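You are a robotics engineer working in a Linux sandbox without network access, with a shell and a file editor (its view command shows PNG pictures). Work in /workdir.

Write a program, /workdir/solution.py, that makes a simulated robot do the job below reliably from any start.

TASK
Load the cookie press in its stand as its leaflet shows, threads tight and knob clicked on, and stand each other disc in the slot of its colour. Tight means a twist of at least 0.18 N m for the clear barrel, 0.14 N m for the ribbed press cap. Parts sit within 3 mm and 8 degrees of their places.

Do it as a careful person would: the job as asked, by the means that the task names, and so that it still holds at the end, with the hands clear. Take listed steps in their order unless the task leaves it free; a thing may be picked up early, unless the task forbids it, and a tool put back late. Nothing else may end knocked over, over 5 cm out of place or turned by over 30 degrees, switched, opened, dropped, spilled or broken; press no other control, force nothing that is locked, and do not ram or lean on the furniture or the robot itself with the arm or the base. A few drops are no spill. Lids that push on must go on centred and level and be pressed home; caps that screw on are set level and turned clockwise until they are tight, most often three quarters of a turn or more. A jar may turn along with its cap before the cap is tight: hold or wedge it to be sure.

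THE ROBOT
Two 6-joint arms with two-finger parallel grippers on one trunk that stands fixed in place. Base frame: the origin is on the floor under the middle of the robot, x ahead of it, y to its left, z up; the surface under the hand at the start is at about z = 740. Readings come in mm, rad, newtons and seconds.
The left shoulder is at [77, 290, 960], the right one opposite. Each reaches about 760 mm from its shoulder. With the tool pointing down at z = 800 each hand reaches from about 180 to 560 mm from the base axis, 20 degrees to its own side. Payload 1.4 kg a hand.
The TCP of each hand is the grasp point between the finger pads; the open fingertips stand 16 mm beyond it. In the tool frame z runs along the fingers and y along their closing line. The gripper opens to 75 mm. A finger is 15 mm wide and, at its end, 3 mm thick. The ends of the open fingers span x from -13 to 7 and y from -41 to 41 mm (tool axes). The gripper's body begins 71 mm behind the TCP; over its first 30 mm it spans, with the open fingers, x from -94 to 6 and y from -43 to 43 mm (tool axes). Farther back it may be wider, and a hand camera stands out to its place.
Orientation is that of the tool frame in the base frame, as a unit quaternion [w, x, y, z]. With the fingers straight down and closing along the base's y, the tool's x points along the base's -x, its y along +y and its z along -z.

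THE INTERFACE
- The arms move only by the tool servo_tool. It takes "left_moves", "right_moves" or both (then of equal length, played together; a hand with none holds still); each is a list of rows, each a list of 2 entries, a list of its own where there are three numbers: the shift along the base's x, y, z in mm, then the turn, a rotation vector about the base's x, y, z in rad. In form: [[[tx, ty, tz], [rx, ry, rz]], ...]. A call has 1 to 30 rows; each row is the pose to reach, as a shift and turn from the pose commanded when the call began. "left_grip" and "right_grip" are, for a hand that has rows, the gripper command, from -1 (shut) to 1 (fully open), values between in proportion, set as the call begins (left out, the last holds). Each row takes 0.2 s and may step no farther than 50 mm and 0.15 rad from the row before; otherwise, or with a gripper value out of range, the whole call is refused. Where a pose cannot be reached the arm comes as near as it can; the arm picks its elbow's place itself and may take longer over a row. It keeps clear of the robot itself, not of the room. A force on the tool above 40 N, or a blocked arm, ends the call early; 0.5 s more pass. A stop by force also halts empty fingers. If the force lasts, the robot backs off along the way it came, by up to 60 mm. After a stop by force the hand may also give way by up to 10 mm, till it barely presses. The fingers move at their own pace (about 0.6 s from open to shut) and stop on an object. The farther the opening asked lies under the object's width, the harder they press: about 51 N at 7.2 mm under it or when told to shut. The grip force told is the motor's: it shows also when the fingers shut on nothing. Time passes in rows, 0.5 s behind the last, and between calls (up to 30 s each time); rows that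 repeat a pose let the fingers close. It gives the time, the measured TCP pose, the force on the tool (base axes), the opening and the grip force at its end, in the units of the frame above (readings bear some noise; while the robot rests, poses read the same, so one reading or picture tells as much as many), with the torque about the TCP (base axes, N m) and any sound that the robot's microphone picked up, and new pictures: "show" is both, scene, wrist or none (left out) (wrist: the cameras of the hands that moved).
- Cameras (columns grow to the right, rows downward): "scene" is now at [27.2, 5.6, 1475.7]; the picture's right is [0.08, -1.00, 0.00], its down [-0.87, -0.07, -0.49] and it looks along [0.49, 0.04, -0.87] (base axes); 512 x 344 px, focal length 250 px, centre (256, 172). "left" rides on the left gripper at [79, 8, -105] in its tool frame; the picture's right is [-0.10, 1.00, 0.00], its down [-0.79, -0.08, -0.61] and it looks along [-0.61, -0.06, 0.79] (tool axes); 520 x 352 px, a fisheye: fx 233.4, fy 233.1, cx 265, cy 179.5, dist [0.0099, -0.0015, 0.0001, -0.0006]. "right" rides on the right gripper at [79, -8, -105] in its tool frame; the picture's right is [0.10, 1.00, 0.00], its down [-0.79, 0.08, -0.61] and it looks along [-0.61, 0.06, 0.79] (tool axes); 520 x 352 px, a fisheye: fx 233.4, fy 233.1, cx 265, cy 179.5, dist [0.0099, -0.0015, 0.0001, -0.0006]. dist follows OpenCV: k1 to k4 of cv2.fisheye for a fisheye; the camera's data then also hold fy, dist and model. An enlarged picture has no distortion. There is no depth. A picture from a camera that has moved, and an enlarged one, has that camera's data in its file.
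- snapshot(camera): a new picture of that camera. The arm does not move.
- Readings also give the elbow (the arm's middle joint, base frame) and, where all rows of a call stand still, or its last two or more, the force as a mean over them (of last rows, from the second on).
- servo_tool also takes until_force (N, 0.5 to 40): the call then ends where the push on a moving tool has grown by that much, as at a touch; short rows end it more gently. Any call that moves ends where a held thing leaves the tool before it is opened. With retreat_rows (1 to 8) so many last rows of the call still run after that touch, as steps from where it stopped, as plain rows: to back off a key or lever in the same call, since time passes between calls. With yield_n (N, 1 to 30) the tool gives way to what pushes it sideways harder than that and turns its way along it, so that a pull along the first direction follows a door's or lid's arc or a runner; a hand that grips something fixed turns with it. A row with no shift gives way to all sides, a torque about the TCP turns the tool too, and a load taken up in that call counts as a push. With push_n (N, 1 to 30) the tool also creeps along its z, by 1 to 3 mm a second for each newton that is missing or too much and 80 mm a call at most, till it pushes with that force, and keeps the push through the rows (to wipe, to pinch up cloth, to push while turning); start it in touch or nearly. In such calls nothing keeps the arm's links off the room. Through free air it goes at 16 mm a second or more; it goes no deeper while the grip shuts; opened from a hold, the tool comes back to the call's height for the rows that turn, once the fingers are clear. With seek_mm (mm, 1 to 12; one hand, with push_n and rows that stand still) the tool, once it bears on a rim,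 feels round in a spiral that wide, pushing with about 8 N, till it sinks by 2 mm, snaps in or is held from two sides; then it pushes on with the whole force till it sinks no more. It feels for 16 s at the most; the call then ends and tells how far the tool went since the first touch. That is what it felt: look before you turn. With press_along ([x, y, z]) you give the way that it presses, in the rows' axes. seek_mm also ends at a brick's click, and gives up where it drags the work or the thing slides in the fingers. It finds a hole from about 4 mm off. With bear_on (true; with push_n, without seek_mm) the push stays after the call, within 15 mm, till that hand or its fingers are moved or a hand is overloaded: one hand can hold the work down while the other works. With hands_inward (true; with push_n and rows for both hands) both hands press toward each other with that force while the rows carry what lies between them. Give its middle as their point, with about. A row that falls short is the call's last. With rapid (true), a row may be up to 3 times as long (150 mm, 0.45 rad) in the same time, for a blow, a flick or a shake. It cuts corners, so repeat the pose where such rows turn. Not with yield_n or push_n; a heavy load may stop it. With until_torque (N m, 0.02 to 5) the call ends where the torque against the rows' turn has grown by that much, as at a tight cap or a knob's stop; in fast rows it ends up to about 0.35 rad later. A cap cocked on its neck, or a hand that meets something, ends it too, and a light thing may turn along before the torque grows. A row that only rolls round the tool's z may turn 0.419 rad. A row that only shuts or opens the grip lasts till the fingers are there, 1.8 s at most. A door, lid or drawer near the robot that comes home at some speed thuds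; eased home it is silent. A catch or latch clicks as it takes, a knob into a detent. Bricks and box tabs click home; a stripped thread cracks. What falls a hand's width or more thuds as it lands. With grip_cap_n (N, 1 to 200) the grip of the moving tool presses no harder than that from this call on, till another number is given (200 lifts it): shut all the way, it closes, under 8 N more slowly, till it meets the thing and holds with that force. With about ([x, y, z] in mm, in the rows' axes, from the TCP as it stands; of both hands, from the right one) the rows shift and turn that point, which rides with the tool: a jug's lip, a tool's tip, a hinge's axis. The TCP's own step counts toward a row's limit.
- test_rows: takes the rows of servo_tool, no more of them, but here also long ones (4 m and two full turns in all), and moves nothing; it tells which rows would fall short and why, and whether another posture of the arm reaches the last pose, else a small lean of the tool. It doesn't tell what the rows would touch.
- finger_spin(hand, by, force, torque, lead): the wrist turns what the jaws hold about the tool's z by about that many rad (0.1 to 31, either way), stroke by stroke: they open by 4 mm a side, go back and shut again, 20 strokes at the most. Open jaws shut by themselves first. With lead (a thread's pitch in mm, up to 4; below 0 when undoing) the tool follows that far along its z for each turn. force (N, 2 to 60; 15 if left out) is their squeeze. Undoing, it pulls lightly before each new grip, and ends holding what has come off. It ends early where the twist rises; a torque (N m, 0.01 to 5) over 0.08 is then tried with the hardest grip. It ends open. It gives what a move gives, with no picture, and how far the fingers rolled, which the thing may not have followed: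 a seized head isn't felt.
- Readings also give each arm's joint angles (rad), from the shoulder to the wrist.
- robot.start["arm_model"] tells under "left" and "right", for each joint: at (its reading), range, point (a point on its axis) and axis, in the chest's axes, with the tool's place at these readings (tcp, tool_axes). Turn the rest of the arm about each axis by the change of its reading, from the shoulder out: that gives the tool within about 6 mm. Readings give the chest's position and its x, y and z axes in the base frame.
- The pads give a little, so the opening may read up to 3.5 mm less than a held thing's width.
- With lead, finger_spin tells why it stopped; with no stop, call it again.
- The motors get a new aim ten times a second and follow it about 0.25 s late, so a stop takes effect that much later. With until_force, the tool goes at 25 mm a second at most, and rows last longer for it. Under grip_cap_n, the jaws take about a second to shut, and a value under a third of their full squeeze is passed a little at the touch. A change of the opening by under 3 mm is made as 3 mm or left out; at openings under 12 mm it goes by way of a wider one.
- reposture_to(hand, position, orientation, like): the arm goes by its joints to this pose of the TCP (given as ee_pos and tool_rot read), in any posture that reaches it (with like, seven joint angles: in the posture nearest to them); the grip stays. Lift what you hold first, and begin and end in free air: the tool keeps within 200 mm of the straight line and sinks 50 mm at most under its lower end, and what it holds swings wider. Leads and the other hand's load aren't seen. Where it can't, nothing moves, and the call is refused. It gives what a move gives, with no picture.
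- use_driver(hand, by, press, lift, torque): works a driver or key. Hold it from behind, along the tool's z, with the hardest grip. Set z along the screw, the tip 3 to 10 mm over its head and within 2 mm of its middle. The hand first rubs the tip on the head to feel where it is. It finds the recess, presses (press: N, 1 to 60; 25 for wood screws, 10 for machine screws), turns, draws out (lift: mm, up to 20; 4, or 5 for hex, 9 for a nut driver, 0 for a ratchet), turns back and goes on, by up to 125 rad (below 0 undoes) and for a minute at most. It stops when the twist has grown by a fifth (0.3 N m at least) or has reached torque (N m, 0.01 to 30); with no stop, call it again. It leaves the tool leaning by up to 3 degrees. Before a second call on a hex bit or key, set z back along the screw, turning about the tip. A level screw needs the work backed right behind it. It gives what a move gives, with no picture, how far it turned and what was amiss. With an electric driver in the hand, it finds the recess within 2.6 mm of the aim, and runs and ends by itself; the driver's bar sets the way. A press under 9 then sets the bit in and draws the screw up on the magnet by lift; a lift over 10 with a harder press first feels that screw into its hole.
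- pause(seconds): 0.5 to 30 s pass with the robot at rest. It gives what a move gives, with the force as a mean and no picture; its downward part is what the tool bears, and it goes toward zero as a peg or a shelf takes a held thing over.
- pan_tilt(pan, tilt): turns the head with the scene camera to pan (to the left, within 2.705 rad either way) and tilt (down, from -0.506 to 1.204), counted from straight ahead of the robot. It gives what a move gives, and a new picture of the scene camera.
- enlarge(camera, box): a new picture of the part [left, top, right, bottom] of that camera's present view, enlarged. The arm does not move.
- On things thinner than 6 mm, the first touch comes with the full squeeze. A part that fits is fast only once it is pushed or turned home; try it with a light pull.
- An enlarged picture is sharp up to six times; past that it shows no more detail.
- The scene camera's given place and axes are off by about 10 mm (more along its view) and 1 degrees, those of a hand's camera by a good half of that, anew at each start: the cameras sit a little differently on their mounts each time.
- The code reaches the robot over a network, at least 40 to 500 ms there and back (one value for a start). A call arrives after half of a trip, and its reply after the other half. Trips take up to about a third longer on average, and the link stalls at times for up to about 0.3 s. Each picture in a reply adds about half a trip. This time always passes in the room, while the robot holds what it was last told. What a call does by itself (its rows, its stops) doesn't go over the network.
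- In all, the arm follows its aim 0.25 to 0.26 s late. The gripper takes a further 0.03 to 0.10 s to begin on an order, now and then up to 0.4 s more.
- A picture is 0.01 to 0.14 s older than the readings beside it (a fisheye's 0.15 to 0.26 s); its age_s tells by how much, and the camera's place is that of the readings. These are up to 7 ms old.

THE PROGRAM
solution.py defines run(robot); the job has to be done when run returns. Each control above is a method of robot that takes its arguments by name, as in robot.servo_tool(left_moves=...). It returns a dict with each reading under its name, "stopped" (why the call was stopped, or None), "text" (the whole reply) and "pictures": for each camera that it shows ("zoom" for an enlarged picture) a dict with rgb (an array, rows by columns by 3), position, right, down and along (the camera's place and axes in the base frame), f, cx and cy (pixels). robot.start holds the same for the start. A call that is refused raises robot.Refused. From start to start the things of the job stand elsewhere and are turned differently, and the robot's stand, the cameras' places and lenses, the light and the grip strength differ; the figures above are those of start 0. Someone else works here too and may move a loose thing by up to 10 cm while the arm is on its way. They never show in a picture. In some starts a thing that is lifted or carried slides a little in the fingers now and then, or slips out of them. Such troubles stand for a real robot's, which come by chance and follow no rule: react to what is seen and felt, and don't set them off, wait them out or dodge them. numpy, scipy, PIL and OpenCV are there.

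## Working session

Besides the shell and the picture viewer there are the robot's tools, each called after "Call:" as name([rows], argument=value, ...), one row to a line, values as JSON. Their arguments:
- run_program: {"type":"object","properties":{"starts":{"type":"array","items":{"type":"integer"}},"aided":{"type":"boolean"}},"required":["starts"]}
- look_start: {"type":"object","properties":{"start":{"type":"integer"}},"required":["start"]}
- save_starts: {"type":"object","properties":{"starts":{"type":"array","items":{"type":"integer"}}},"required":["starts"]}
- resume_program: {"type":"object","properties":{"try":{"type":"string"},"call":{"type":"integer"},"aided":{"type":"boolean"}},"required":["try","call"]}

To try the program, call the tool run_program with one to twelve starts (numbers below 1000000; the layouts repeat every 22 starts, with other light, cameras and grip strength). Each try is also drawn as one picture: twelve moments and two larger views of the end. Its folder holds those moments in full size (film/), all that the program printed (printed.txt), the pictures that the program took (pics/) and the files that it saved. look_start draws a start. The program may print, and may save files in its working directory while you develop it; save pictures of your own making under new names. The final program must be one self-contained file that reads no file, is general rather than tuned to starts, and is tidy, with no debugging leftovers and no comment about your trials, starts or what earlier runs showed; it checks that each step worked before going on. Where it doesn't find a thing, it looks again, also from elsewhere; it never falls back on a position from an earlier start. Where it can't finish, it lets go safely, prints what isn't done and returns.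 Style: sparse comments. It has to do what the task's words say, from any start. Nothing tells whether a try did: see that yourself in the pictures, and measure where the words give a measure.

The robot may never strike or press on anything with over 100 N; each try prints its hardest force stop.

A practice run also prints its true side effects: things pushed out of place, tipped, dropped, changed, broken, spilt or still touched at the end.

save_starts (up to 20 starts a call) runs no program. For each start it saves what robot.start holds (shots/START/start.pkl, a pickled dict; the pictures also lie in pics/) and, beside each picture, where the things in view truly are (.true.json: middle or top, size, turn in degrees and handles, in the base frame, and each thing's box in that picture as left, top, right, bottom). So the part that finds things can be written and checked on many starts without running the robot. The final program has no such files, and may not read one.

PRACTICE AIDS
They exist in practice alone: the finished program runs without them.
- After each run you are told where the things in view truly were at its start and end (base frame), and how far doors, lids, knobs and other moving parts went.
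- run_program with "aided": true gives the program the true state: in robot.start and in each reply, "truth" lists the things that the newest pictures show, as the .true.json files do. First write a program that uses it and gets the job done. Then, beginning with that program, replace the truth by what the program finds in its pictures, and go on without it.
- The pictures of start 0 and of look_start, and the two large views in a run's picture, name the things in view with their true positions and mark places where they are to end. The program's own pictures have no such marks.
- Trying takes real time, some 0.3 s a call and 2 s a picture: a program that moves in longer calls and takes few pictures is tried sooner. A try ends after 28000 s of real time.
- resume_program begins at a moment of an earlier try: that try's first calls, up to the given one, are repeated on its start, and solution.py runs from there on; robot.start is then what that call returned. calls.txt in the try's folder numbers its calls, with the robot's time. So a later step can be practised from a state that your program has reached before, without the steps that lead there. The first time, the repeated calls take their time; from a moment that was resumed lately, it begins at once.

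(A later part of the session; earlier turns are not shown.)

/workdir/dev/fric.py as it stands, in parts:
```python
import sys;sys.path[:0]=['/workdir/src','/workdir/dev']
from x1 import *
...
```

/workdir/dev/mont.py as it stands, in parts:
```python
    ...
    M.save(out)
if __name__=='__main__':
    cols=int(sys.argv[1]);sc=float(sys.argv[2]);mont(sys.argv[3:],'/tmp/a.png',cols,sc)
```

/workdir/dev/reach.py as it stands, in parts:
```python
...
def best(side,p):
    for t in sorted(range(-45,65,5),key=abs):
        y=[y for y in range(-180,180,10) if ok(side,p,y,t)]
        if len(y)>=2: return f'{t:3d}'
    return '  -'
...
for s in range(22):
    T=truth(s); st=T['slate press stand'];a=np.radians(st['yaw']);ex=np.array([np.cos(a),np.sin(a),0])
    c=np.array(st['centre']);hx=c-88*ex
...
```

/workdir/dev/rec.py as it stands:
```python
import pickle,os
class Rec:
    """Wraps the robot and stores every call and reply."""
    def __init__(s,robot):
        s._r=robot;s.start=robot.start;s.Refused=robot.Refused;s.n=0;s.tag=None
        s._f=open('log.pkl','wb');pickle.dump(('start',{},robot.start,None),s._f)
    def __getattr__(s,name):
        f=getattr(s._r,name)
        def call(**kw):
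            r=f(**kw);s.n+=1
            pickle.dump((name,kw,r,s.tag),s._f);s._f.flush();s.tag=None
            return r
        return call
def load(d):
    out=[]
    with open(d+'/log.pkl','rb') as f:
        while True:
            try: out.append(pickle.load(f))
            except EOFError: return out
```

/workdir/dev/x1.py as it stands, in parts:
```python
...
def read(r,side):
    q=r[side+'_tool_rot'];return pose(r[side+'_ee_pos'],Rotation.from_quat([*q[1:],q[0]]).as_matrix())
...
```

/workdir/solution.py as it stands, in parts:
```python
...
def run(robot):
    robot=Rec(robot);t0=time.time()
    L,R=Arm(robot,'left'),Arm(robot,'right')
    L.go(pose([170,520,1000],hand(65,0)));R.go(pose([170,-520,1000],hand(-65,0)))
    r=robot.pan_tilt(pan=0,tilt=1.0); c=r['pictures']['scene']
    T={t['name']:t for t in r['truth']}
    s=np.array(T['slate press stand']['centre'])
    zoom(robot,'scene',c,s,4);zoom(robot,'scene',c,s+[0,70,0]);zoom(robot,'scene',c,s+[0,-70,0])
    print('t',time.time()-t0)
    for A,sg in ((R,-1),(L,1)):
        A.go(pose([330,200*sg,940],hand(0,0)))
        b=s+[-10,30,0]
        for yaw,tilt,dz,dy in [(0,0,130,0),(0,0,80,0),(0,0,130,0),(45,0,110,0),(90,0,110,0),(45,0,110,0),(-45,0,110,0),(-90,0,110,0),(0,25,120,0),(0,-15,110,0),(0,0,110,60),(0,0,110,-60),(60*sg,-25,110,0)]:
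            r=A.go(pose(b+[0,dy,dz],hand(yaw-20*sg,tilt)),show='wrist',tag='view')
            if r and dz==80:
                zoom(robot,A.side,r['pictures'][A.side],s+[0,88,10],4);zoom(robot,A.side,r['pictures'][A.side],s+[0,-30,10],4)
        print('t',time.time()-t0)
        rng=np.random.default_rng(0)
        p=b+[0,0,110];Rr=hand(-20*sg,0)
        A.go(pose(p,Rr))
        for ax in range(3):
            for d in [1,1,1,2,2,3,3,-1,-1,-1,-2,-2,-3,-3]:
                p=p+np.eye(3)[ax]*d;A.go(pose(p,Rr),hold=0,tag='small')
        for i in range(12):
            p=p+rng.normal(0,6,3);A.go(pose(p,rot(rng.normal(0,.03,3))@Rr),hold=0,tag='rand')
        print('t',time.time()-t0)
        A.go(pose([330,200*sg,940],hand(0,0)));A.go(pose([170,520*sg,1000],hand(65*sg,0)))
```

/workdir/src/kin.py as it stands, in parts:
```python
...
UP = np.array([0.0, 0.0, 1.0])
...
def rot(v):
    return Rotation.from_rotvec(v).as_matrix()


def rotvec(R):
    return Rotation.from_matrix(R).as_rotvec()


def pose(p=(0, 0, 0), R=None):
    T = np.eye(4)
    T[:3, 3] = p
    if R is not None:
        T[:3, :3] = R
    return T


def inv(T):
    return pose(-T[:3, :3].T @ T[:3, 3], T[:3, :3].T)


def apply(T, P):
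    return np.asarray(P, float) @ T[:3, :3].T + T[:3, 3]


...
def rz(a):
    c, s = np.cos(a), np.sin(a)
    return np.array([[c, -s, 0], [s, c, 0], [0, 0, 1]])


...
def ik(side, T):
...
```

View /tmp/a.png

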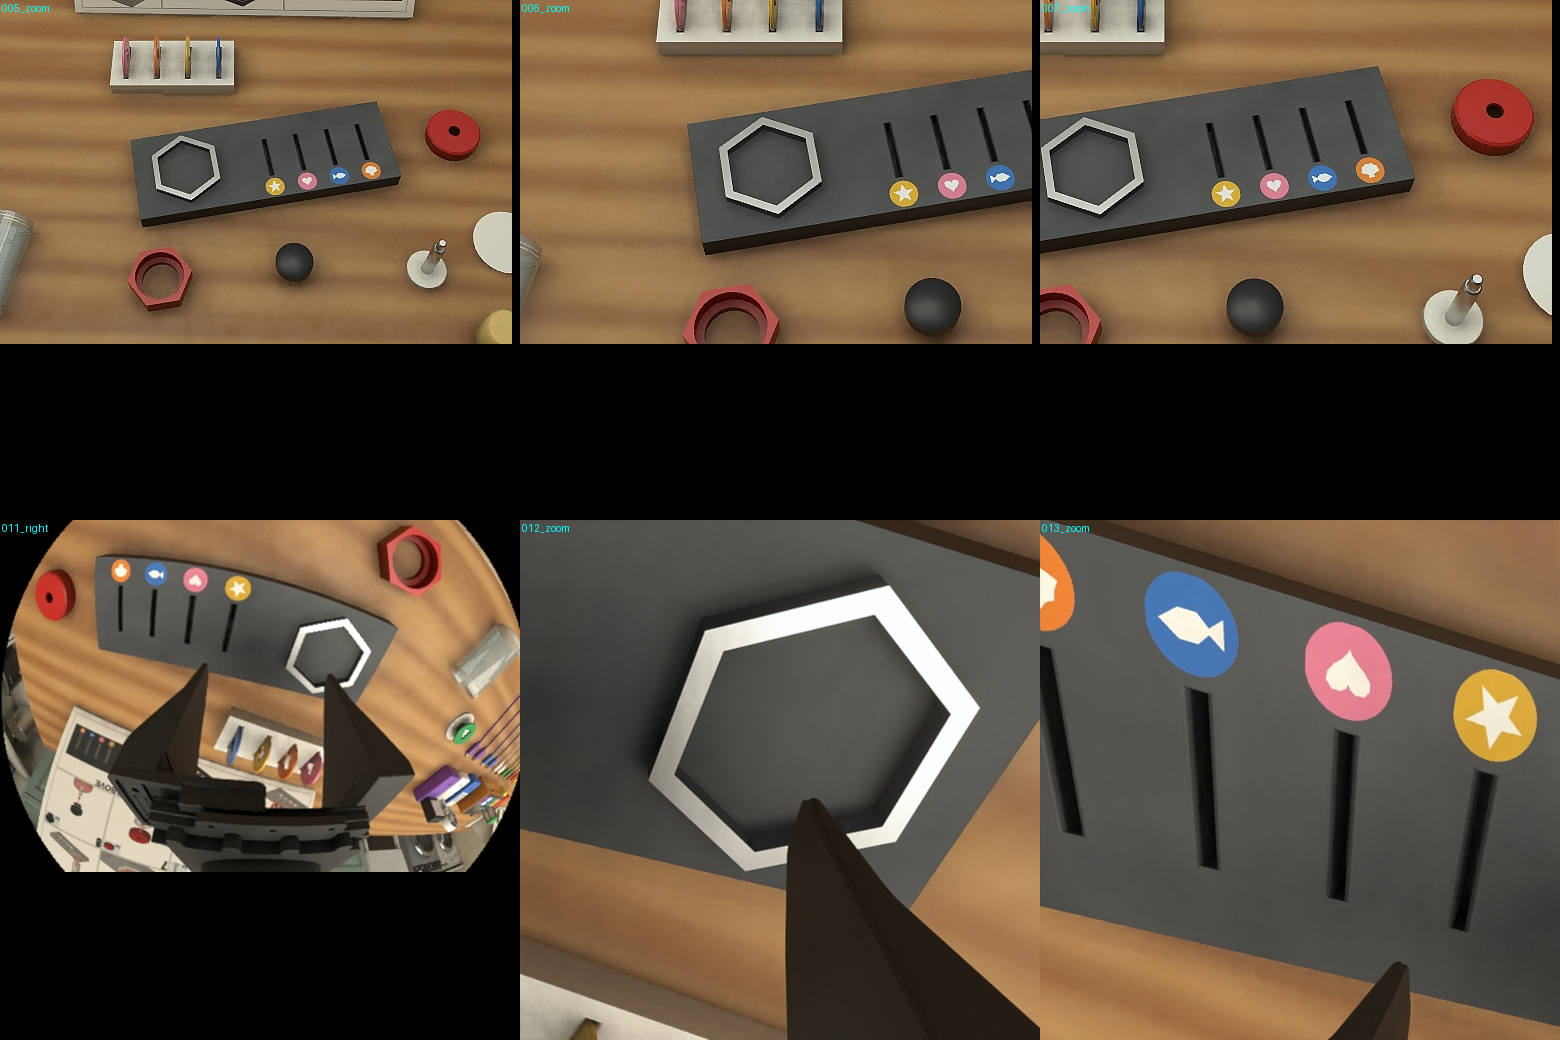

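```bash
cd /workdir; cat > src/cam.py <<'E'
from kin import *
import cv2


class View:
    """A picture with its lens; T is the camera's pose in whatever frame the caller works in."""

    def __init__(self, pic, T=None):
        self.rgb = np.asarray(pic['rgb'])
        self.f, self.fy = pic['f'], pic.get('fy', pic['f'])
        self.c = np.array([pic['cx'], pic['cy']]) - 0.5
        self.k = pic['dist'] if pic.get('model') == 'fisheye' else None
        u, _, vt = np.linalg.svd(np.array([pic['right'], pic['down'], pic['along']]).T)
        self.T = pose(pic['position'], u @ vt) if T is None else T
        self.h, self.w = self.rgb.shape[:2]

    def lens(self, P):
        x, y, z = P[..., 0], P[..., 1], P[..., 2]
        if self.k is None:
            s = 1 / np.maximum(z, 1.0)
        else:
            r = np.hypot(x, y) + 1e-9
            t = np.arctan2(r, z)
            s = t * (1 + np.polyval([*self.k[::-1], 0], t * t)) / r
        return np.stack([self.f * s * x, self.fy * s * y], -1) + self.c

    def px(self, P):
        return self.lens(apply(inv(self.T), P))

    def rays(self, uv):
        m = (np.asarray(uv, float) - self.c) / [self.f, self.fy]
        if self.k is None:
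            d = np.concatenate([m, np.ones_like(m[..., :1])], -1)
        else:
            r = np.linalg.norm(m, axis=-1, keepdims=True) + 1e-9
            t = r
            for _ in range(4):
                t = r / (1 + np.polyval([*self.k[::-1], 0], t * t))
            d = np.concatenate([m / r * np.sin(t), np.cos(t)], -1)
        return d / np.linalg.norm(d, axis=-1, keepdims=True) @ self.T[:3, :3].T

    def hit(self, uv, z):
        d = self.rays(uv)
        return self.T[:3, 3] + d * ((z - self.T[2, 3]) / d[..., 2:])
E
cat > dev/rect.py <<'E'
import sys;sys.path[:0]=['/workdir/src','/workdir/dev']
from cam import *; from rec import load
from PIL import Image
def rect(v,T,xr,yr,z,s=4):
    X,Y=np.meshgrid(np.arange(*xr,1/s),np.arange(yr[1],yr[0],-1/s))
    uv=v.px(apply(T,np.stack([X,Y,0*X+z],-1))).astype(np.float32)
    im=cv2.remap(v.rgb,uv[...,0],uv[...,1],cv2.INTER_CUBIC)
    for x in range(int(np.ceil(xr[0]/10))*10,xr[1],10):
        u=int((x-xr[0])*s);cv2.line(im,(u,0),(u,8),(0,255,255));
        if x%20==0: cv2.putText(im,str(x),(u-8,20),0,0.35,(0,255,255))
    for y in range(int(np.ceil(yr[0]/10))*10,yr[1],10):
        u=int((yr[1]-y)*s);cv2.line(im,(0,u),(8,u),(0,255,255));cv2.putText(im,str(y),(10,u+3),0,0.35,(0,255,255))
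    return im
if __name__=='__main__':
    L=load('runs/007_start17')
    T=pose([414,-34,740],rz(np.radians(-80)))
    z=[r['pictures']['zoom'] for n,k,r,t in L if n=='enlarge']
    for p in z[3:5]:print({k:v for k,v in p.items() if k!='rgb'})
    print([(k,r['text']) for n,k,r,t in L if n=='enlarge'][3])
    print({k:v for k,v in L[11][2]['pictures']['right'].items() if k!='rgb'})
    Image.fromarray(rect(View(z[0]),T,(-160,160),(-70,70),22)).save('/tmp/a.png')
E
python3 dev/rect.py
```

```text
{'position': array([332.1, -37.2, 945.9]), 'right': array([-0.424 ,  0.9057,  0.008 ]), 'down': array([0.7103, 0.327 , 0.6233]), 'along': array([ 0.5619,  0.27  , -0.782 ]), 'f': 818.1, 'cx': 55.0, 'cy': 371.5, 'age_s': 0.234}
{'position': array([332. , -37.2, 945.8]), 'right': array([-0.424 ,  0.9057,  0.0079]), 'down': array([0.7103, 0.3271, 0.6232]), 'along': array([ 0.5618,  0.2699, -0.782 ]), 'f': 690.7, 'cx': 541.6, 'cy': 553.8, 'age_s': 0.239}
({'camera': 'right', 'box': [250.11609442811755, 87.77457360735124, 380.11609442811755, 217.77457360735124]}, '3.51 times; it has an f, cx and cy of its own')Traceback (most recent call last):
  File "/workdir/dev/rect.py", line 20, in <module>
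    print({k:v for k,v in L[11][2]['pictures']['right'].items() if k!='rgb'})
                          ~~~~~~~~~~~~~~~~~~~~^^^^^^^^^
KeyError: 'right'
```

View /tmp/a.png

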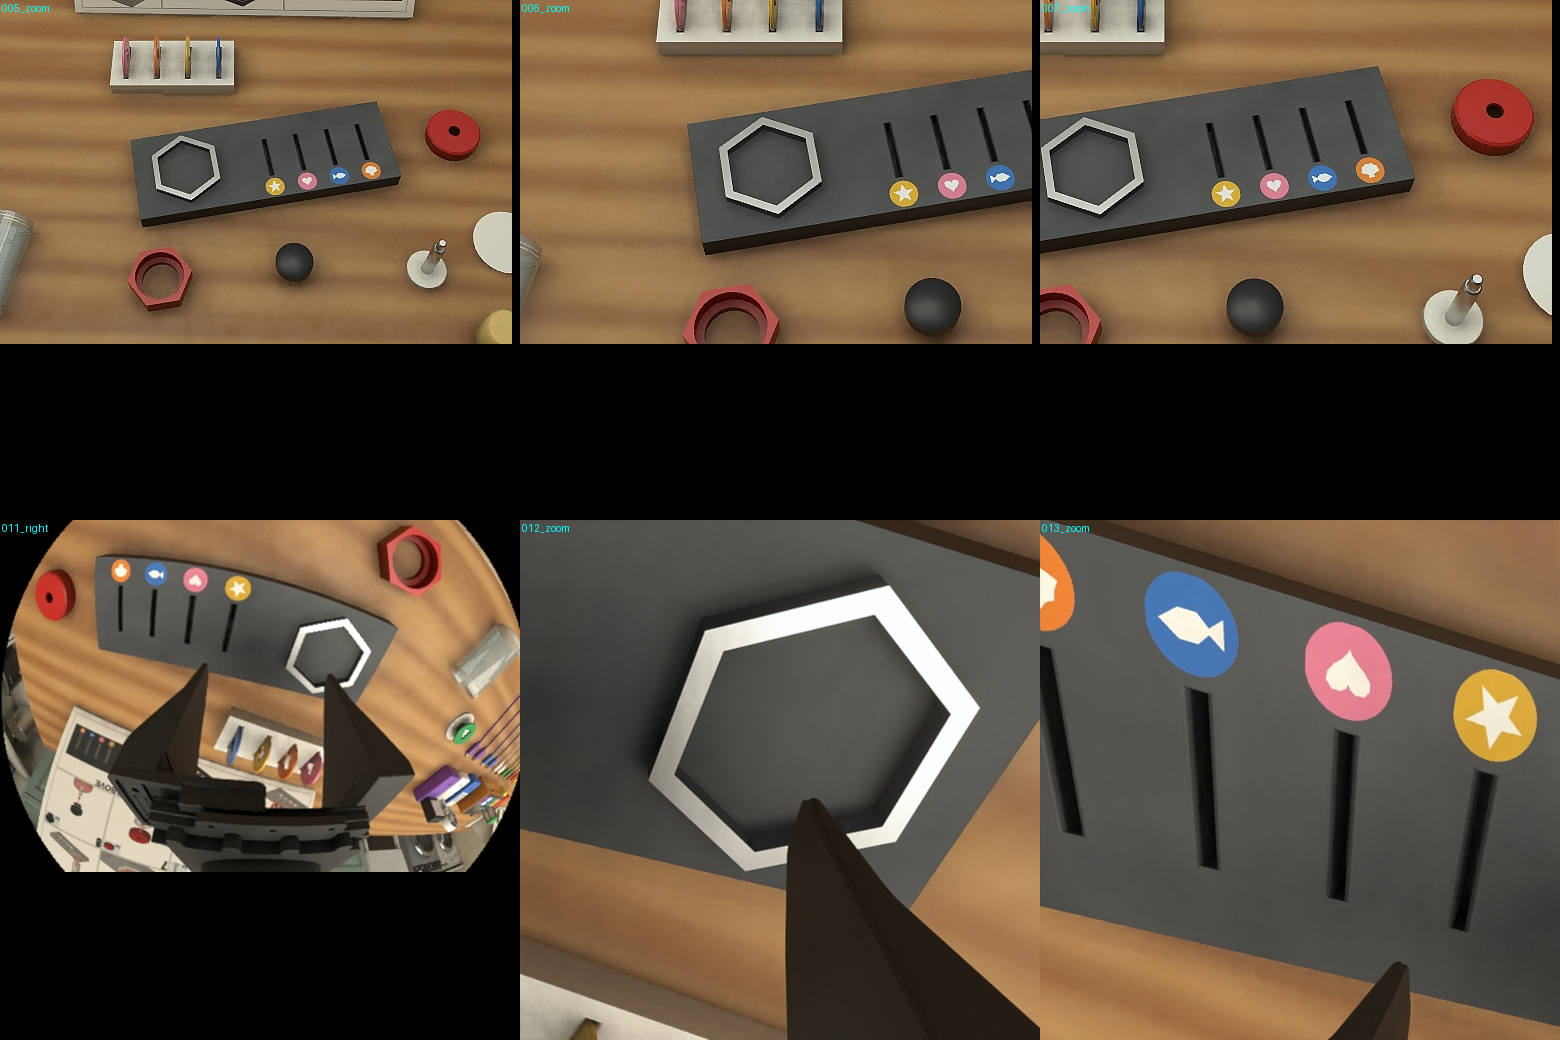

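```bash
cd /workdir; sed -i '/L\[11\]/d' dev/rect.py; python3 dev/rect.py >/dev/null; cat runs/007_start17/pics/011_right.json
```

```text
{"position": [332.1, -37.2, 945.9], "right": [-0.4239, 0.9057, 0.008], "down": [0.7102, 0.3269, 0.6234], "along": [0.562, 0.27, -0.7819], "f": 233.4, "cx": 265.0, "cy": 179.5, "fy": 233.1, "dist": [0.0099, -0.0015, 0.0001, -0.0006], "model": "fisheye", "age_s": 0.219}
```

View /tmp/a.png

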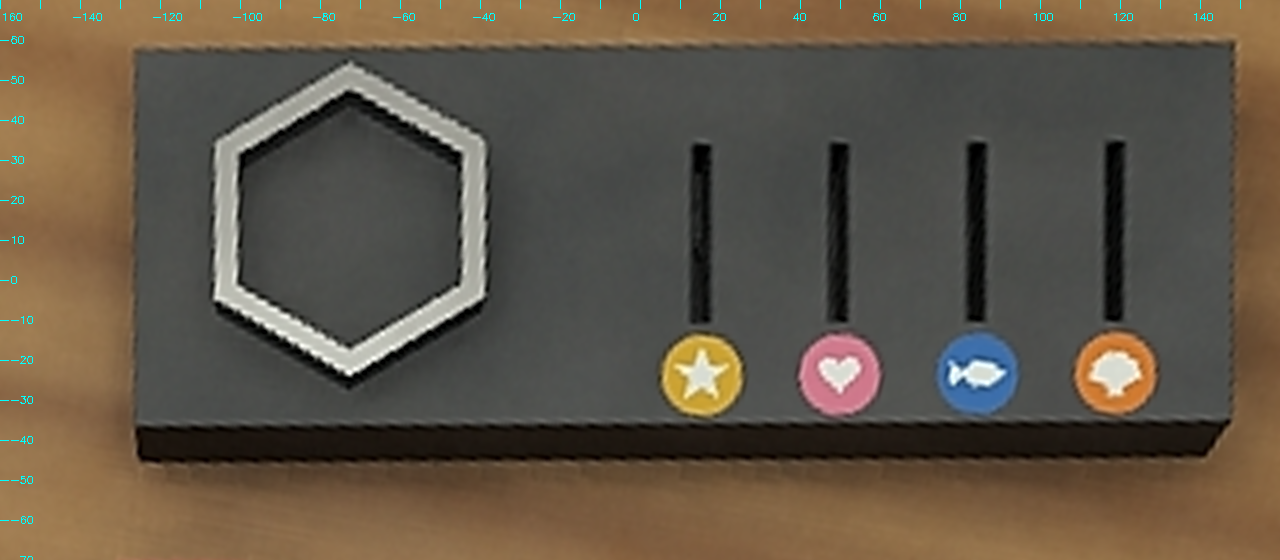

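```bash
cd /workdir; cat > src/fit.py <<'E'
from cam import *
from scipy.spatial import ConvexHull

# colour directions in which the inner side of an edge stands out
BRIGHT = np.array([1, 1, 1]) / 1.7
DARK = -BRIGHT
RED = np.array([1, -2, 1]) / 2.0
GREEN = -RED
WARM = np.array([1, 0, -1]) / 1.2
COOL = -WARM
ANY = np.zeros(3)


def edge(P, along, out, colour, weight=1.0):
    """Rows of: point, tangent, outward direction, colour direction, weight."""
    P = np.atleast_2d(P)
    return np.hstack([P] + [np.broadcast_to(np.asarray(a, float), (len(P), k))
                            for a, k in ((along, 3), (out, 3), (colour, 3), (weight, 1))])


def line(a, b, out, colour, n=8, weight=1.0):
    a, b = np.asarray(a, float), np.asarray(b, float)
    t = np.linspace(0.08, 0.92, n)[:, None]
    return edge(a + t * (b - a), (b - a) / np.linalg.norm(b - a), out, colour, weight)


def outline(corners, colour, n=8, weight=1.0):
    c = np.asarray(corners, float)
    return np.vstack([line(a, b, np.cross(b - a, UP) / np.linalg.norm(b - a), colour, n, weight)
                      for a, b in zip(c, np.roll(c, -1, 0))])


def spokes(n, start=0.0):
    a = start + np.arange(n) * 2 * np.pi / n
    return np.stack([np.cos(a), np.sin(a), 0 * a], 1)


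def circle(r, z, colour, n=48, at=(0, 0), weight=1.0):
    u = spokes(n)
    return edge(r * u + [*at, z], np.cross(UP, u), u, colour, weight)


def hexagon(flats, z, at=(0, 0)):
    return spokes(6, np.pi / 6) * flats / np.sqrt(3) + [*at, z]


def flanks(r, z0, z1, eye, colour, n=10, weight=1.0):
    """The two outlines of an upright cylinder as seen from eye."""
    d = max(np.hypot(*eye[:2]), r * 1.001)
    rows = []
    for s in (-1, 1):
        u = spokes(1, np.arctan2(eye[1], eye[0]) + s * np.arccos(r / d))[0]
        rows.append(line(r * u + z0 * UP, r * u + z1 * UP, u, colour, n, weight))
    return np.vstack(rows)


def moved(T, E):
    R = T[:3, :3]
    return np.hstack([apply(T, E[:, :3]), E[:, 3:6] @ R.T, E[:, 6:9] @ R.T, E[:, 9:]])


def solid(points):
    return np.unique(ConvexHull(points).equations.round(5), axis=0)


def prism(corners, z0, z1):
    return solid(np.array([[c[0], c[1], z] for c in corners for z in (z0, z1)]))


def drum(r, z0, z1):
    return prism(spokes(20) * r, z0, z1)


def placed(T, solids):
    return [s @ inv(T) for s in solids]


def hidden(P, eye, solids):
    out = np.zeros(len(P), bool)
    for s in solids:
        a = s[:, :3] @ eye + s[:, 3]
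        b = (P - eye) @ s[:, :3].T
        t = -a / np.where(np.abs(b) < 1e-9, 1e-9, b)
        enter = np.where(b < 0, t, 0).max(1)
        leave = np.where(b >= 0, t, 1).min(1)
        out |= np.maximum(enter, 0) < np.minimum(leave, 1)
    return out


def in_picture(view, T, E, blocks):
    """The edges of a part at T that the view can see, with their pixels and pixel normals."""
    eye = view.T[:3, 3]
    C = inv(view.T) @ T
    Pc = apply(C, E[:, :3])
    uv = view.lens(Pc)
    ok = (uv > 3).all(1) & (uv < [view.w - 4, view.h - 4]).all(1) & (Pc[:, 2] > 0.5 * np.linalg.norm(Pc, axis=1))
    ok[ok] = ~hidden(apply(T, E[ok, :3]), eye, blocks)
    E, Pc, uv = E[ok], Pc[ok], uv[ok]
    d = view.lens(Pc + 0.2 * E[:, 3:6] @ C[:3, :3].T) - uv
    n = np.stack([d[:, 1], -d[:, 0]], 1) / (np.linalg.norm(d, axis=1, keepdims=True) + 1e-9)
    n *= np.sign(((view.lens(Pc + 0.2 * E[:, 6:9] @ C[:3, :3].T) - uv) * n).sum(1, keepdims=True) + 1e-12)
    return E, uv, n


def smooth(view, sigma):
    key = round(sigma, 1)
    store = view.__dict__.setdefault('blurred', {})
    if key not in store:
        store[key] = cv2.GaussianBlur(view.rgb.astype(np.float32), (0, 0), key)
    return store[key]


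def sample(image, uv):
    flat = uv.reshape(-1, 2).astype(np.float32)
    pad = -len(flat) % 256
    grid = np.vstack([flat, np.zeros((pad, 2), np.float32)]).reshape(-1, 256, 2)
    got = cv2.remap(image, grid, None, cv2.INTER_LINEAR, borderMode=cv2.BORDER_REPLICATE)
    return got.reshape(len(flat) + pad, -1)[:len(flat)].reshape(*uv.shape[:-1], -1)


def contrast(step, colour):
    """How well a colour step, inside less outside, suits each edge."""
    free = ~colour.any(-1)
    return np.where(free, np.linalg.norm(step, axis=-1) * 0.7, (step * colour).sum(-1))


def match(view, E, uv, n, reach):
    """Offset in pixels along each normal to the likeliest edge, and that edge's strength."""
    s = np.arange(-np.ceil(reach) - 1.5, np.ceil(reach) + 1.6, 0.5)
    profile = sample(smooth(view, 0.6 if reach < 6 else 1.2), uv[:, None] + s[:, None] * n[:, None])
    g = contrast(profile[:, :-4] - profile[:, 4:], E[:, None, 9:12])
    s = s[2:-2]
    peak = (g[:, 1:-1] >= g[:, :-2]) & (g[:, 1:-1] > g[:, 2:])
    merit = np.where(peak, np.sqrt(np.maximum(g[:, 1:-1], 0)) * np.exp(-(s[1:-1] / reach)**2), 0)
    k = merit.argmax(1) + 1
    a, b, c = (g[np.arange(len(g)), k + j] for j in (-1, 0, 1))
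    shift = np.clip(0.5 * (a - c) / np.minimum(a - 2 * b + c, -1e-6), -1, 1)
    return s[k] + 0.5 * shift, np.where(merit.max(1) > 0, b, 0)


def nudge(T, x):
    """T shifted by x[:3] and turned by x[3:] about its own origin, both in the outer frame."""
    return pose(T[:3, 3] + x[:3], rot(x[3:]) @ T[:3, :3])


def between(A, B):
    return np.r_[B[:3, 3] - A[:3, 3], rotvec(B[:3, :3] @ A[:3, :3].T)]


def spread(xy, z, tilt, yaw):
    return np.diag(np.array([xy, xy, z, *np.radians([tilt, tilt, yaw])])**2)


class Fix:
    def __init__(self, T, cov, support, count, rms):
        self.T, self.cov, self.support, self.count, self.rms = T, cov, support, count, rms


def visible(shape, view, T, blocks):
    eye = apply(inv(T), view.T[:3, 3])
    E = shape.edges(eye)
    return in_picture(view, T, E[~hidden(E[:, :3], eye, shape.solids)], blocks)


def refine(shape, views, T, prior, blocks=(), reaches=(4, 2.5, 1.5, 1.0, 0.6, 0.6), guess=None):
    """Fits a part's edges to pictures. reaches are search widths in mm; prior is the covariance about guess."""
    guess = T if guess is None else guess
    info0 = np.linalg.inv(prior)
    fix = Fix(T, prior, 0.0, 0, 9.0)
    for reach in reaches:
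        J, r, w, scale = [], [], [], []
        for v in views:
            E, uv, n = visible(shape, v, T, blocks)
            if len(E) < 4:
                continue
            P = apply(T, E[:, :3])
            per_mm = v.f / np.median(np.linalg.norm(P - v.T[:3, 3], axis=1))
            width = max(reach * per_mm, 1.6)
            off, strength = match(v, E, uv, n, width)
            G = np.stack([((v.px(P + 0.1 * a) - uv) * n).sum(1) * 10 for a in np.eye(3)], 1)
            J.append(np.hstack([G, np.cross(P - T[:3, 3], G)]))
            r.append(off)
            w.append(E[:, 12] * np.clip((strength - 3) / 12, 0, 1))
            scale.append(np.full(len(E), width * 0.3))
        if not J:
            return fix
        J, r, w, scale = map(np.concatenate, (J, r, w, scale))
        x = np.zeros(6)
        for _ in range(6):
            e = (r - J @ x) / scale
            k = w / (1 + e * e)**2 / scale**2 * 0.25
            info = J.T @ (J * k[:, None]) + info0
            x = np.linalg.solve(info, J.T @ (k * r) + info0 @ between(T, guess))
        T = nudge(T, x)
        good = (np.abs(e) < 1.5) & (w > 0.2)
        fix = Fix(T, np.linalg.inv(info), good.mean(), int(good.sum()),
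                  float(np.sqrt(np.mean((e * scale)[good]**2))) if good.any() else 9.0)
    return fix


def slide(shape, view, T, radius, blocks=(), keep=3):
    """Poses, shifted across the line of sight by up to radius mm, at which the part's edges suit the picture best."""
    E, uv, n = visible(shape, view, T, blocks)
    if len(E) < 8:
        return []
    pick = np.linspace(0, len(E) - 1, min(len(E), 160)).astype(int)
    E, n = E[pick], n[pick]
    P = apply(T, E[:, :3])
    sight = P.mean(0) - view.T[:3, 3]
    depth = np.linalg.norm(sight)
    a = np.cross(sight, view.T[:3, 1])
    a /= np.linalg.norm(a)
    b = np.cross(sight / depth, a)
    step = max(radius / 14, 1.2 * depth / view.f)
    grid = np.arange(-np.ceil(radius / step), np.ceil(radius / step) + 1) * step
    shifts = grid[:, None, None] * a + grid[None, :, None] * b
    uv = view.px(P + shifts[:, :, None])
    width = step * view.f / depth
    image = smooth(view, 0.6 * width)
    g = contrast(sample(image, uv - width * n) - sample(image, uv + width * n), E[:, 9:12])
    score = (np.tanh(g / 30) @ E[:, 12] / E[:, 12].sum()).astype(np.float32)
    tops = np.argwhere(score >= cv2.dilate(score, np.ones((5, 5))))
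    tops = sorted(tops, key=lambda i: -score[tuple(i)])[:keep]
    return [(float(score[tuple(i)]), pose(shifts[tuple(i)]) @ T) for i in tops]
E
cat > dev/standfit.py <<'E'
import sys;sys.path[:0]=['/workdir/src','/workdir/dev']
from fit import *; from rec import load
from x1 import read
from PIL import Image
import pickle
np.set_printoptions(precision=2,suppress=True,linewidth=200,sign=' ')
DOT=[WARM,RED,COOL,WARM]
class Stand:
    p=dict(top=22.,hx=-85.,outer=69.4,inner=57.4,s0=5.,ds=35.,sl=23.,sw=2.0,dy=-35.,dr=10.4,hy=0.,sy=0.)
    def __init__(s,**k):
        p=s.q={**s.p,**k};z=p['top']
        rect=lambda x,y,a,b,z:[[x-a,y-b,z],[x+a,y-b,z],[x+a,y+b,z],[x-a,y+b,z]]
        E=[outline(hexagon(p['outer'],30,(p['hx'],p['hy'])),BRIGHT,10),outline(hexagon(p['inner'],30,(p['hx'],p['hy'])),DARK,10)]
        for i in range(4):
            x=p['s0']+i*p['ds']
            E+=[circle(p['dr'],z,DOT[i],16,(x,p['dy']))]
            E+=[line([x+k*p['sw'],p['sy']-p['sl'],z],[x+k*p['sw'],p['sy']+p['sl'],z],[k,0,0],DARK,6,.3) for k in(-1,1)]
            E+=[line([x-1,p['sy']+k*p['sl'],z],[x+1,p['sy']+k*p['sl'],z],[0,k,0],DARK,2,.3) for k in(-1,1)]
        s.E=np.vstack(E);s.top=outline(rect(0,0,140,48,z),ANY,14)
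        s.solids=[]
    def edges(s,eye):
        t=s.top.copy();far=((eye-t[:,:3])*t[:,6:9]).sum(1)<0
        t[far,9:12]=COOL;t[~far,9:12]=BRIGHT;t[~far,12]=.4
        return np.vstack([s.E,t])
def fingers(T,w):
    out=[]
    for s in(-1,1):
        out.append(solid(apply(T,np.array([[x,s*(w/2+y),z] for x,y,z in [(10,-4,22),(-12,-4,22),(10,8,22),(-12,8,22),(14,-4,-75),(14,40,-70),(-85,-4,-75),(-85,40,-75)]]))))
    out.append(solid(apply(T,np.array([[x,y,z] for x in(-100,10) for y in(-60,60) for z in(-62,-140)]))))
    return out
def draw(v,shape,T,blocks=(),im=None,k=2,col=(0,255,255)):
    if im is None: im=cv2.resize(v.rgb,None,fx=k,fy=k,interpolation=cv2.INTER_CUBIC)
    E,uv,n=visible(shape,v,T,blocks)
    for u in uv: cv2.circle(im,tuple(int(round(a)) for a in ((u+.5)*k-.5)*16),12,col,-1,cv2.LINE_AA,4)
    return im
if __name__=='__main__':
  data=[]
  for run in ('runs/007_start15','runs/007_start17'):
    L=load(run);S=Stand()
    t=[t for t in L[0][2]['truth'] if t['name']=='slate press stand'][0]
    W=pose([*t['centre'][:2],740],rz(np.radians(t['yaw'])))
    ims=[]
    for i,(n,k,r,tag) in enumerate(L[1:]):
        for cam,p in r['pictures'].items():
            if cam=='scene':continue
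            v=View(p)
            if cam=='zoom': cam=k['camera']
            else: M=read(r,cam);last=None;q=ik(cam,M)[0]
            B=[] if cam=='scene' else fingers(M,75)
            if cam!='scene' and n=='enlarge': f=refine(S,[v],last.T,spread(20,20,6,6),B,(1,.6,.4,.3,.3))
            else:
                c=[x for a in(-4,0,4) for x in slide(S,v,nudge(W,np.r_[0,0,0,0,0,np.radians(a)]),30,B,1)]
                c.sort(key=lambda x:-x[0])
                f=max((refine(S,[v],T,spread(20,20,6,6),B,(6,4,3,2,1.5,1,.6,.6)) for _,T in c[:2]),key=lambda f:f.count);last=f
            X=W@inv(f.T)
            e=between(M,X@M) if cam!='scene' else between(v.T,X@v.T)
            print(i,cam,n[:4],f'{f.support:.2f} {f.count} {f.rms:.2f}',e[:3],np.degrees(e[3:]),'sd',np.sqrt(np.diag(f.cov))[:3].max().round(2),np.degrees(np.sqrt(np.diag(f.cov))[3:]).max().round(2))
            data.append(dict(run=run,cam=cam,n=n,v=View(p),T=f.T,B=B,W=W,M=None if cam=='scene' else M,sup=f.support))
            ims.append(draw(v,S,f.T,B))
  pickle.dump(data,open('/tmp/stand.pkl','wb'))
  Image.fromarray(np.hstack([ims[3],ims[5][:704]])).save('/tmp/a.png')
E
time python3 dev/standfit.py
```

```text
3 scene enla 0.79 240 0.32 [-33.57   9.08  -3.1 ] [ 0.32 -1.74 -0.23] sd 0.7 0.48
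4 scene enla 0.64 142 0.32 [-28.6   19.87   2.94] [-0.4  -1.24 -0.51] sd 1.4 0.42
5 scene enla 0.64 145 0.32 [-14.42  14.59   2.9 ] [ 0.04 -0.33 -0.62] sd 1.02 0.4
7 right serv 0.79 185 0.36 [  9.16 -22.45   1.13] [-5.76  1.24  1.96] sd 0.52 0.87
8 right serv 0.20 36 0.28 [-23.27  -3.61 -12.51] [-3.32  1.48 -0.05] sd 1.61 2.34
9 right serv 0.48 142 0.34 [ 3.55 -9.47 -0.61] [-2.11 -0.5   1.44] sd 0.49 0.92
10 right serv 0.86 237 0.29 [ -0.76 -14.88  -6.38] [-5.91  0.88  0.84] sd 0.32 0.37
11 right serv 0.90 214 0.31 [ 0.   -9.39  1.74] [-5.6   1.64  2.09] sd 0.37 0.61
12 right serv 0.88 156 0.32 [ 5.05 -3.31 -0.92] [-4.13  0.99  2.13] sd 0.99 1.07
17 left serv 0.91 267 0.28 [ 3.75  2.75 -3.25] [ 1.61 -1.52  1.83] sd 0.34 0.53
18 left serv 0.87 236 0.30 [ 4.38  3.74 -3.2 ] [ 1.6  -1.27  1.78] sd 0.3 0.45
19 left enla 0.62 84 0.29 [ 4.98  5.14 -1.08] [ 0.38  0.06  1.31] sd 0.48 0.27
20 left enla 0.47 42 0.37 [ 1.94  3.71  2.05] [ 2.86 -2.8   1.73] sd 1.31 0.72
21 left serv 0.90 252 0.28 [ 2.89  2.37 -4.56] [ 1.8  -1.57  1.79] sd 0.34 0.55
22 left serv 0.84 227 0.31 [ 2.8   5.13 -4.47] [ 1.89 -0.42  1.2 ] sd 0.28 0.41
23 left serv 0.86 195 0.29 [ 1.02  6.66 -4.73] [ 2.05  0.22  0.99] sd 0.68 0.55
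24 left serv 0.83 232 0.30 [ 4.57  6.72 -3.67] [ 1.76 -0.6   1.69] sd 0.28 0.45
25 left serv 0.87 206 0.22 [ 5.04  0.76 -2.07] [ 1.88  0.35  1.57] sd 0.41 0.77
26 left serv 0.91 240 0.28 [-2.31  0.24 -2.68] [ 2.18 -2.08  1.58] sd 0.44 0.86
27 left serv 0.89 267 0.30 [ 3.03  2.66 -3.42] [ 0.95 -0.57  1.45] sd 0.31 0.32
28 left serv 0.94 268 0.30 [ 2.18  1.86 -1.59] [ 1.36 -1.72  1.9 ] sd 0.35 0.45
29 left serv 0.89 259 0.31 [ 6.7   2.83 -4.61] [ 1.85 -0.93  1.6 ] sd 0.28 0.41
30 left serv 0.84 207 0.35 [ 0.09  4.16 -7.8 ] [ 2.27 -0.88  0.53] sd 0.36 0.67
3 scene enla 0.87 265 0.30 [-31.38  -6.11  10.01] [ 0.96 -0.8   0.45] sd 0.95 0.54
4 scene enla 0.72 187 0.32 [-32.23  -2.81   9.56] [ 0.72 -0.87  0.43] sd 0.93 0.43
5 scene enla 0.72 204 0.31 [-30.45  -9.23  11.37] [ 1.13 -0.7   0.59] sd 0.91 0.41
7 right serv 0.86 261 0.35 [ 4.79 -3.87  1.13] [-0.87 -0.68  0.43] sd 0.3 0.52
8 right serv 0.81 225 0.32 [ 4.85 -5.18  1.89] [-0.84 -0.42  0.37] sd 0.24 0.39
9 right enla 0.59 67 0.30 [ 5.42 -5.06  4.74] [-1.82  0.71  0.32] sd 0.47 0.3
10 right enla 0.52 67 0.29 [ 6.02 -3.81  1.54] [-1.49  0.25  0.06] sd 0.58 0.34
11 right serv 0.90 272 0.33 [ 4.45 -4.75  1.77] [-0.6  -0.92  0.43] sd 0.29 0.48
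12 right serv 0.80 172 0.35 [ 5.71 -2.24 -0.22] [-0.77  0.2   0.5 ] sd 0.56 0.71
13 right serv 0.84 190 0.34 [ 5.01 -0.53  0.19] [-0.9   0.97  0.56] sd 0.53 0.7
14 right serv 0.80 171 0.33 [ 3.7  -0.27  0.9 ] [-0.47 -0.57  0.93] sd 0.67 0.67
15 right serv 0.87 232 0.29 [ 0.03 -5.5   0.93] [-0.45 -1.61  1.09] sd 0.34 0.6
16 right serv 0.87 248 0.28 [-3.65 -6.08  1.22] [-0.81 -1.7   1.1 ] sd 0.32 0.55
17 right serv 0.87 256 0.32 [ 1.73 -5.75  1.79] [-1.3  -0.8   0.25] sd 0.27 0.34
18 right serv 0.89 238 0.33 [ 3.48 -1.75  2.3 ] [-1.09 -0.77  0.83] sd 0.3 0.53
19 right serv 0.95 184 0.28 [ 3.56 -5.68  0.54] [-0.54 -0.73  0.98] sd 0.76 1.01
74 left serv 0.90 239 0.29 [-10.07   8.86   5.95] [ 3.01 -1.77 -1.6 ] sd 0.43 0.77
75 left serv 0.86 214 0.30 [-6.69  8.33  9.94] [ 2.71 -1.69 -1.89] sd 0.35 0.61
76 left enla 0.48 63 0.16 [-4.19  7.83  9.33] [ 2.92  0.51 -2.23] sd 0.7 0.39
77 left enla 0.39 39 0.31 [-7.33  8.18  6.81] [ 2.24 -3.03 -2.31] sd 0.92 0.76
78 left serv 0.89 244 0.27 [-8.72  7.42  8.42] [ 2.65 -2.19 -1.86] sd 0.42 0.77
79 left serv 0.87 242 0.31 [-7.72  0.03  6.97] [ 3.26 -0.38 -2.35] sd 0.3 0.45
80 left serv 0.79 195 0.25 [-2.11 -4.6   6.25] [ 3.38  1.11 -2.44] sd 0.41 0.53
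81 left serv 0.89 254 0.32 [-5.57  1.12  7.53] [ 3.17 -0.58 -1.88] sd 0.29 0.47
82 left serv 0.85 242 0.27 [-1.34 12.74  9.88] [ 2.4  -1.64 -1.74] sd 0.37 0.66
83 left serv 0.88 222 0.26 [  7.69  11.62  10.39] [ 2.59 -0.29 -2.14] sd 0.6 0.85
84 left serv 0.90 264 0.32 [-10.63   9.45   1.3 ] [ 3.21 -1.25 -1.6 ] sd 0.37 0.37
85 left serv 0.85 217 0.26 [-8.46  6.41 10.76] [ 2.81 -1.73 -1.94] sd 0.48 0.72
86 left serv 0.85 200 0.32 [-3.14 -0.78  8.51] [ 2.55 -1.4  -2.64] sd 0.5 0.73
real	0m10.212s
user	0m6.781s
sys	0m1.101s
```

View /tmp/a.png

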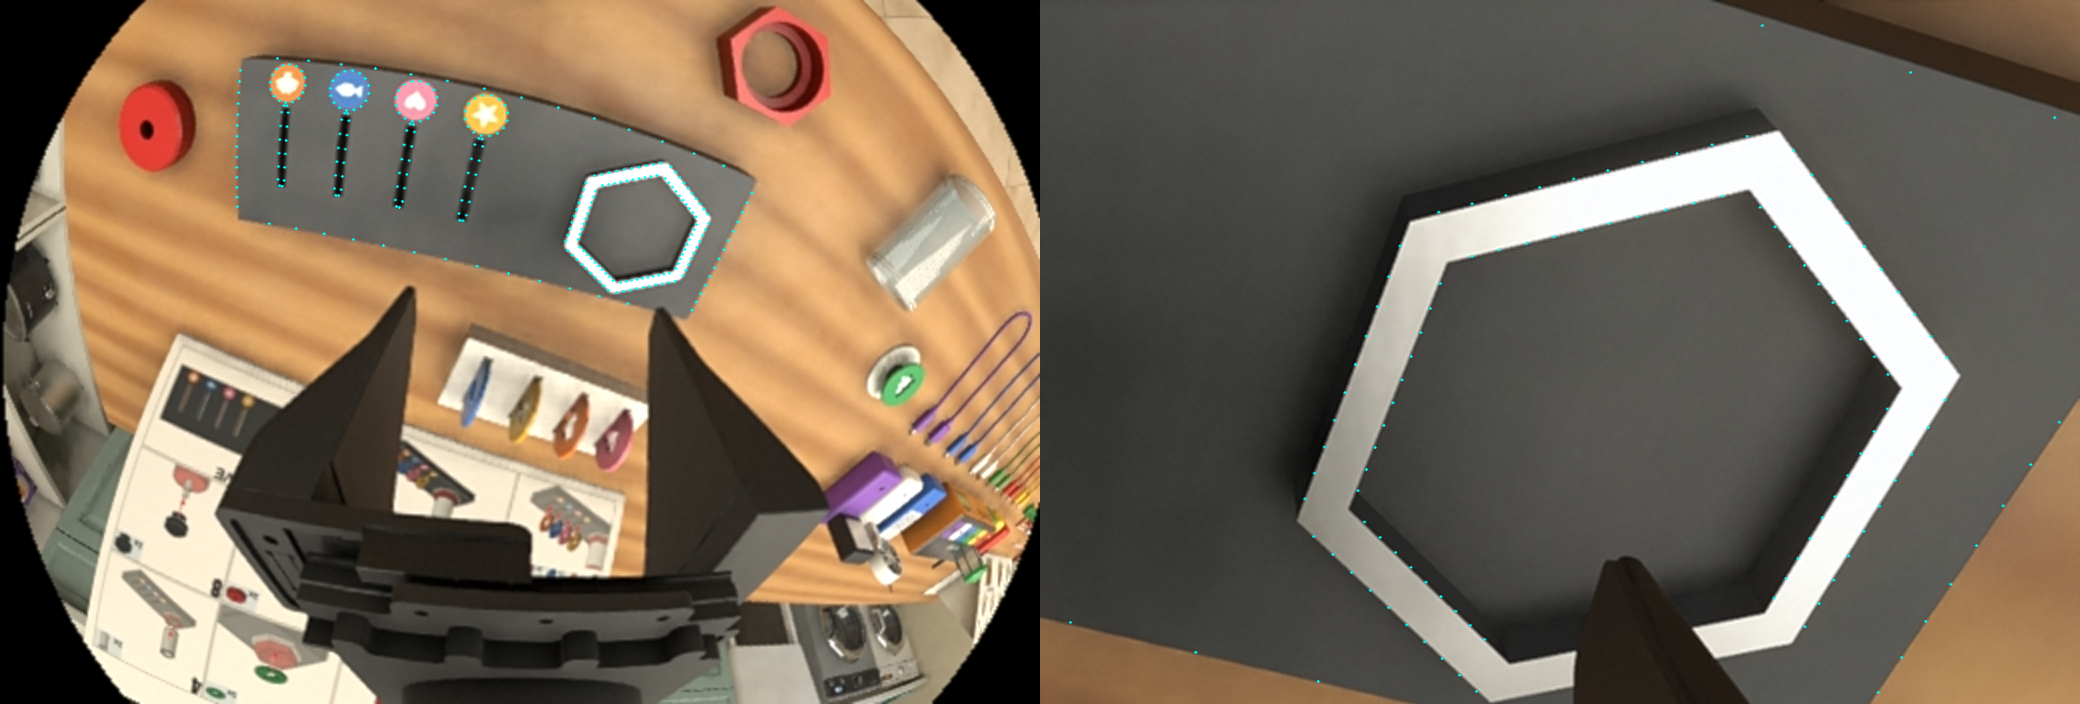

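```bash
cd /workdir; cat > dev/bundle.py <<'E'
import sys;sys.path[:0]=['/workdir/src','/workdir/dev']
from fit import *
from scipy.optimize import least_squares
np.set_printoptions(precision=2,suppress=True,linewidth=200,sign=' ')
class Idx:
    def __init__(s,sh): s.sh=sh;s.solids=sh.solids
    def edges(s,eye):
        E=s.sh.edges(eye);return np.hstack([E,np.arange(len(E))[:,None]])
def bundle(make,p,free,obs,reaches=(2,1.2,.8,.5,.4),prior=None):
    """obs: dicts with views (list), T, B."""
    p=dict(p)
    for reach in reaches:
        sh=make(**p);ds=[make(**{**p,k:p[k]+.02}) for k in free]
        rows=[];rs=[];ws=[];sc=[];n=len(free)+6*len(obs)
        for j,o in enumerate(obs):
            for v in o['views']:
                T=o['T'];E,uv,nn=visible(Idx(sh),v,T,o['B'])
                if len(E)<4: continue
                P=apply(T,E[:,:3]);pm=v.f/np.median(np.linalg.norm(P-v.T[:3,3],axis=1));w=max(reach*pm,1.6)
                off,st=match(v,E,uv,nn,w)
                G=np.stack([((v.px(P+.1*a)-uv)*nn).sum(1)*10 for a in np.eye(3)],1)
                J=np.zeros((len(E),n));J[:,len(free)+6*j:][:,:6]=np.hstack([G,np.cross(P-T[:3,3],G)])
                eye=apply(inv(T),v.T[:3,3]);ix=E[:,13].astype(int)
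                for k,d in enumerate(ds): J[:,k]=((apply(T,d.edges(eye)[ix,:3])-P)*G).sum(1)/.02
                rows.append(J);rs.append(off);ws.append(E[:,12]*np.clip((st-3)/12,0,1));sc.append(np.full(len(E),w*.3))
        J,r,w,sc=map(np.concatenate,(rows,rs,ws,sc));x=np.zeros(n)
        I0=np.diag([.3]*len(free)+[1e-3,1e-3,1e-3,10,10,10]*len(obs))
        for _ in range(8):
            e=(r-J@x)/sc;k=w/(1+e*e)**2/sc**2;H=J.T@(J*k[:,None])+I0;x=np.linalg.solve(H,J.T@(k*r))
        for k,nm in enumerate(free): p[nm]+=x[k]
        for j,o in enumerate(obs): o['T']=nudge(o['T'],x[len(free)+6*j:][:6])
    sd=np.sqrt(np.diag(np.linalg.inv(H)))
    print(' '.join(f'{k}={p[k]:.2f}({sd[i]:.2f})' for i,k in enumerate(free)),'inl',((abs(e)<1.5)&(w>.2)).mean().round(2),'mad px',np.median(abs(e*sc)).round(3))
    return p
E
cat > dev/b1.py <<'E'
from bundle import *
from standfit import *
D=pickle.load(open('/tmp/stand.pkl','rb'))
obs=[]
for d in D:
    if d['n']=='enlarge' and d['cam']!='scene': obs[-1]['views'].append(d['v']);continue
    obs.append(dict(views=[d['v']],T=d['T'],B=d['B'],d=d))
obs=[o for o in obs if o['d']['sup']>.7]
p=bundle(Stand,Stand.p,list(Stand.p),obs)
p=bundle(Stand,p,list(Stand.p),obs)
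z=[o for o in obs if len(o['views'])>1]
for o in z:o['views']=o['views'][1:]
p=bundle(Stand,p,list(Stand.p),z+[o for o in obs if o['d']['cam']=='scene'])
E
cd dev; python3 b1.py
```

```text
top=21.96(0.07) hx=-85.05(0.04) outer=68.56(0.04) inner=56.67(0.03) s0=5.10(0.06) ds=35.05(0.02) sl=22.68(0.04) sw=2.58(0.03) dy=-36.06(0.03) dr=10.16(0.01) hy=-0.03(0.04) sy=-0.10(0.04) inl 0.94 mad px 0.129
top=21.97(0.07) hx=-85.06(0.04) outer=68.56(0.04) inner=56.66(0.03) s0=5.09(0.06) ds=35.05(0.02) sl=22.68(0.04) sw=2.58(0.03) dy=-36.07(0.03) dr=10.16(0.01) hy=-0.03(0.04) sy=-0.10(0.04) inl 0.94 mad px 0.128
top=21.93(0.11) hx=-85.12(0.05) outer=68.20(0.05) inner=56.89(0.04) s0=5.06(0.08) ds=35.04(0.02) sl=22.70(0.05) sw=2.62(0.04) dy=-36.01(0.04) dr=10.12(0.01) hy=0.02(0.06) sy=-0.08(0.05) inl 0.96 mad px 0.091
```

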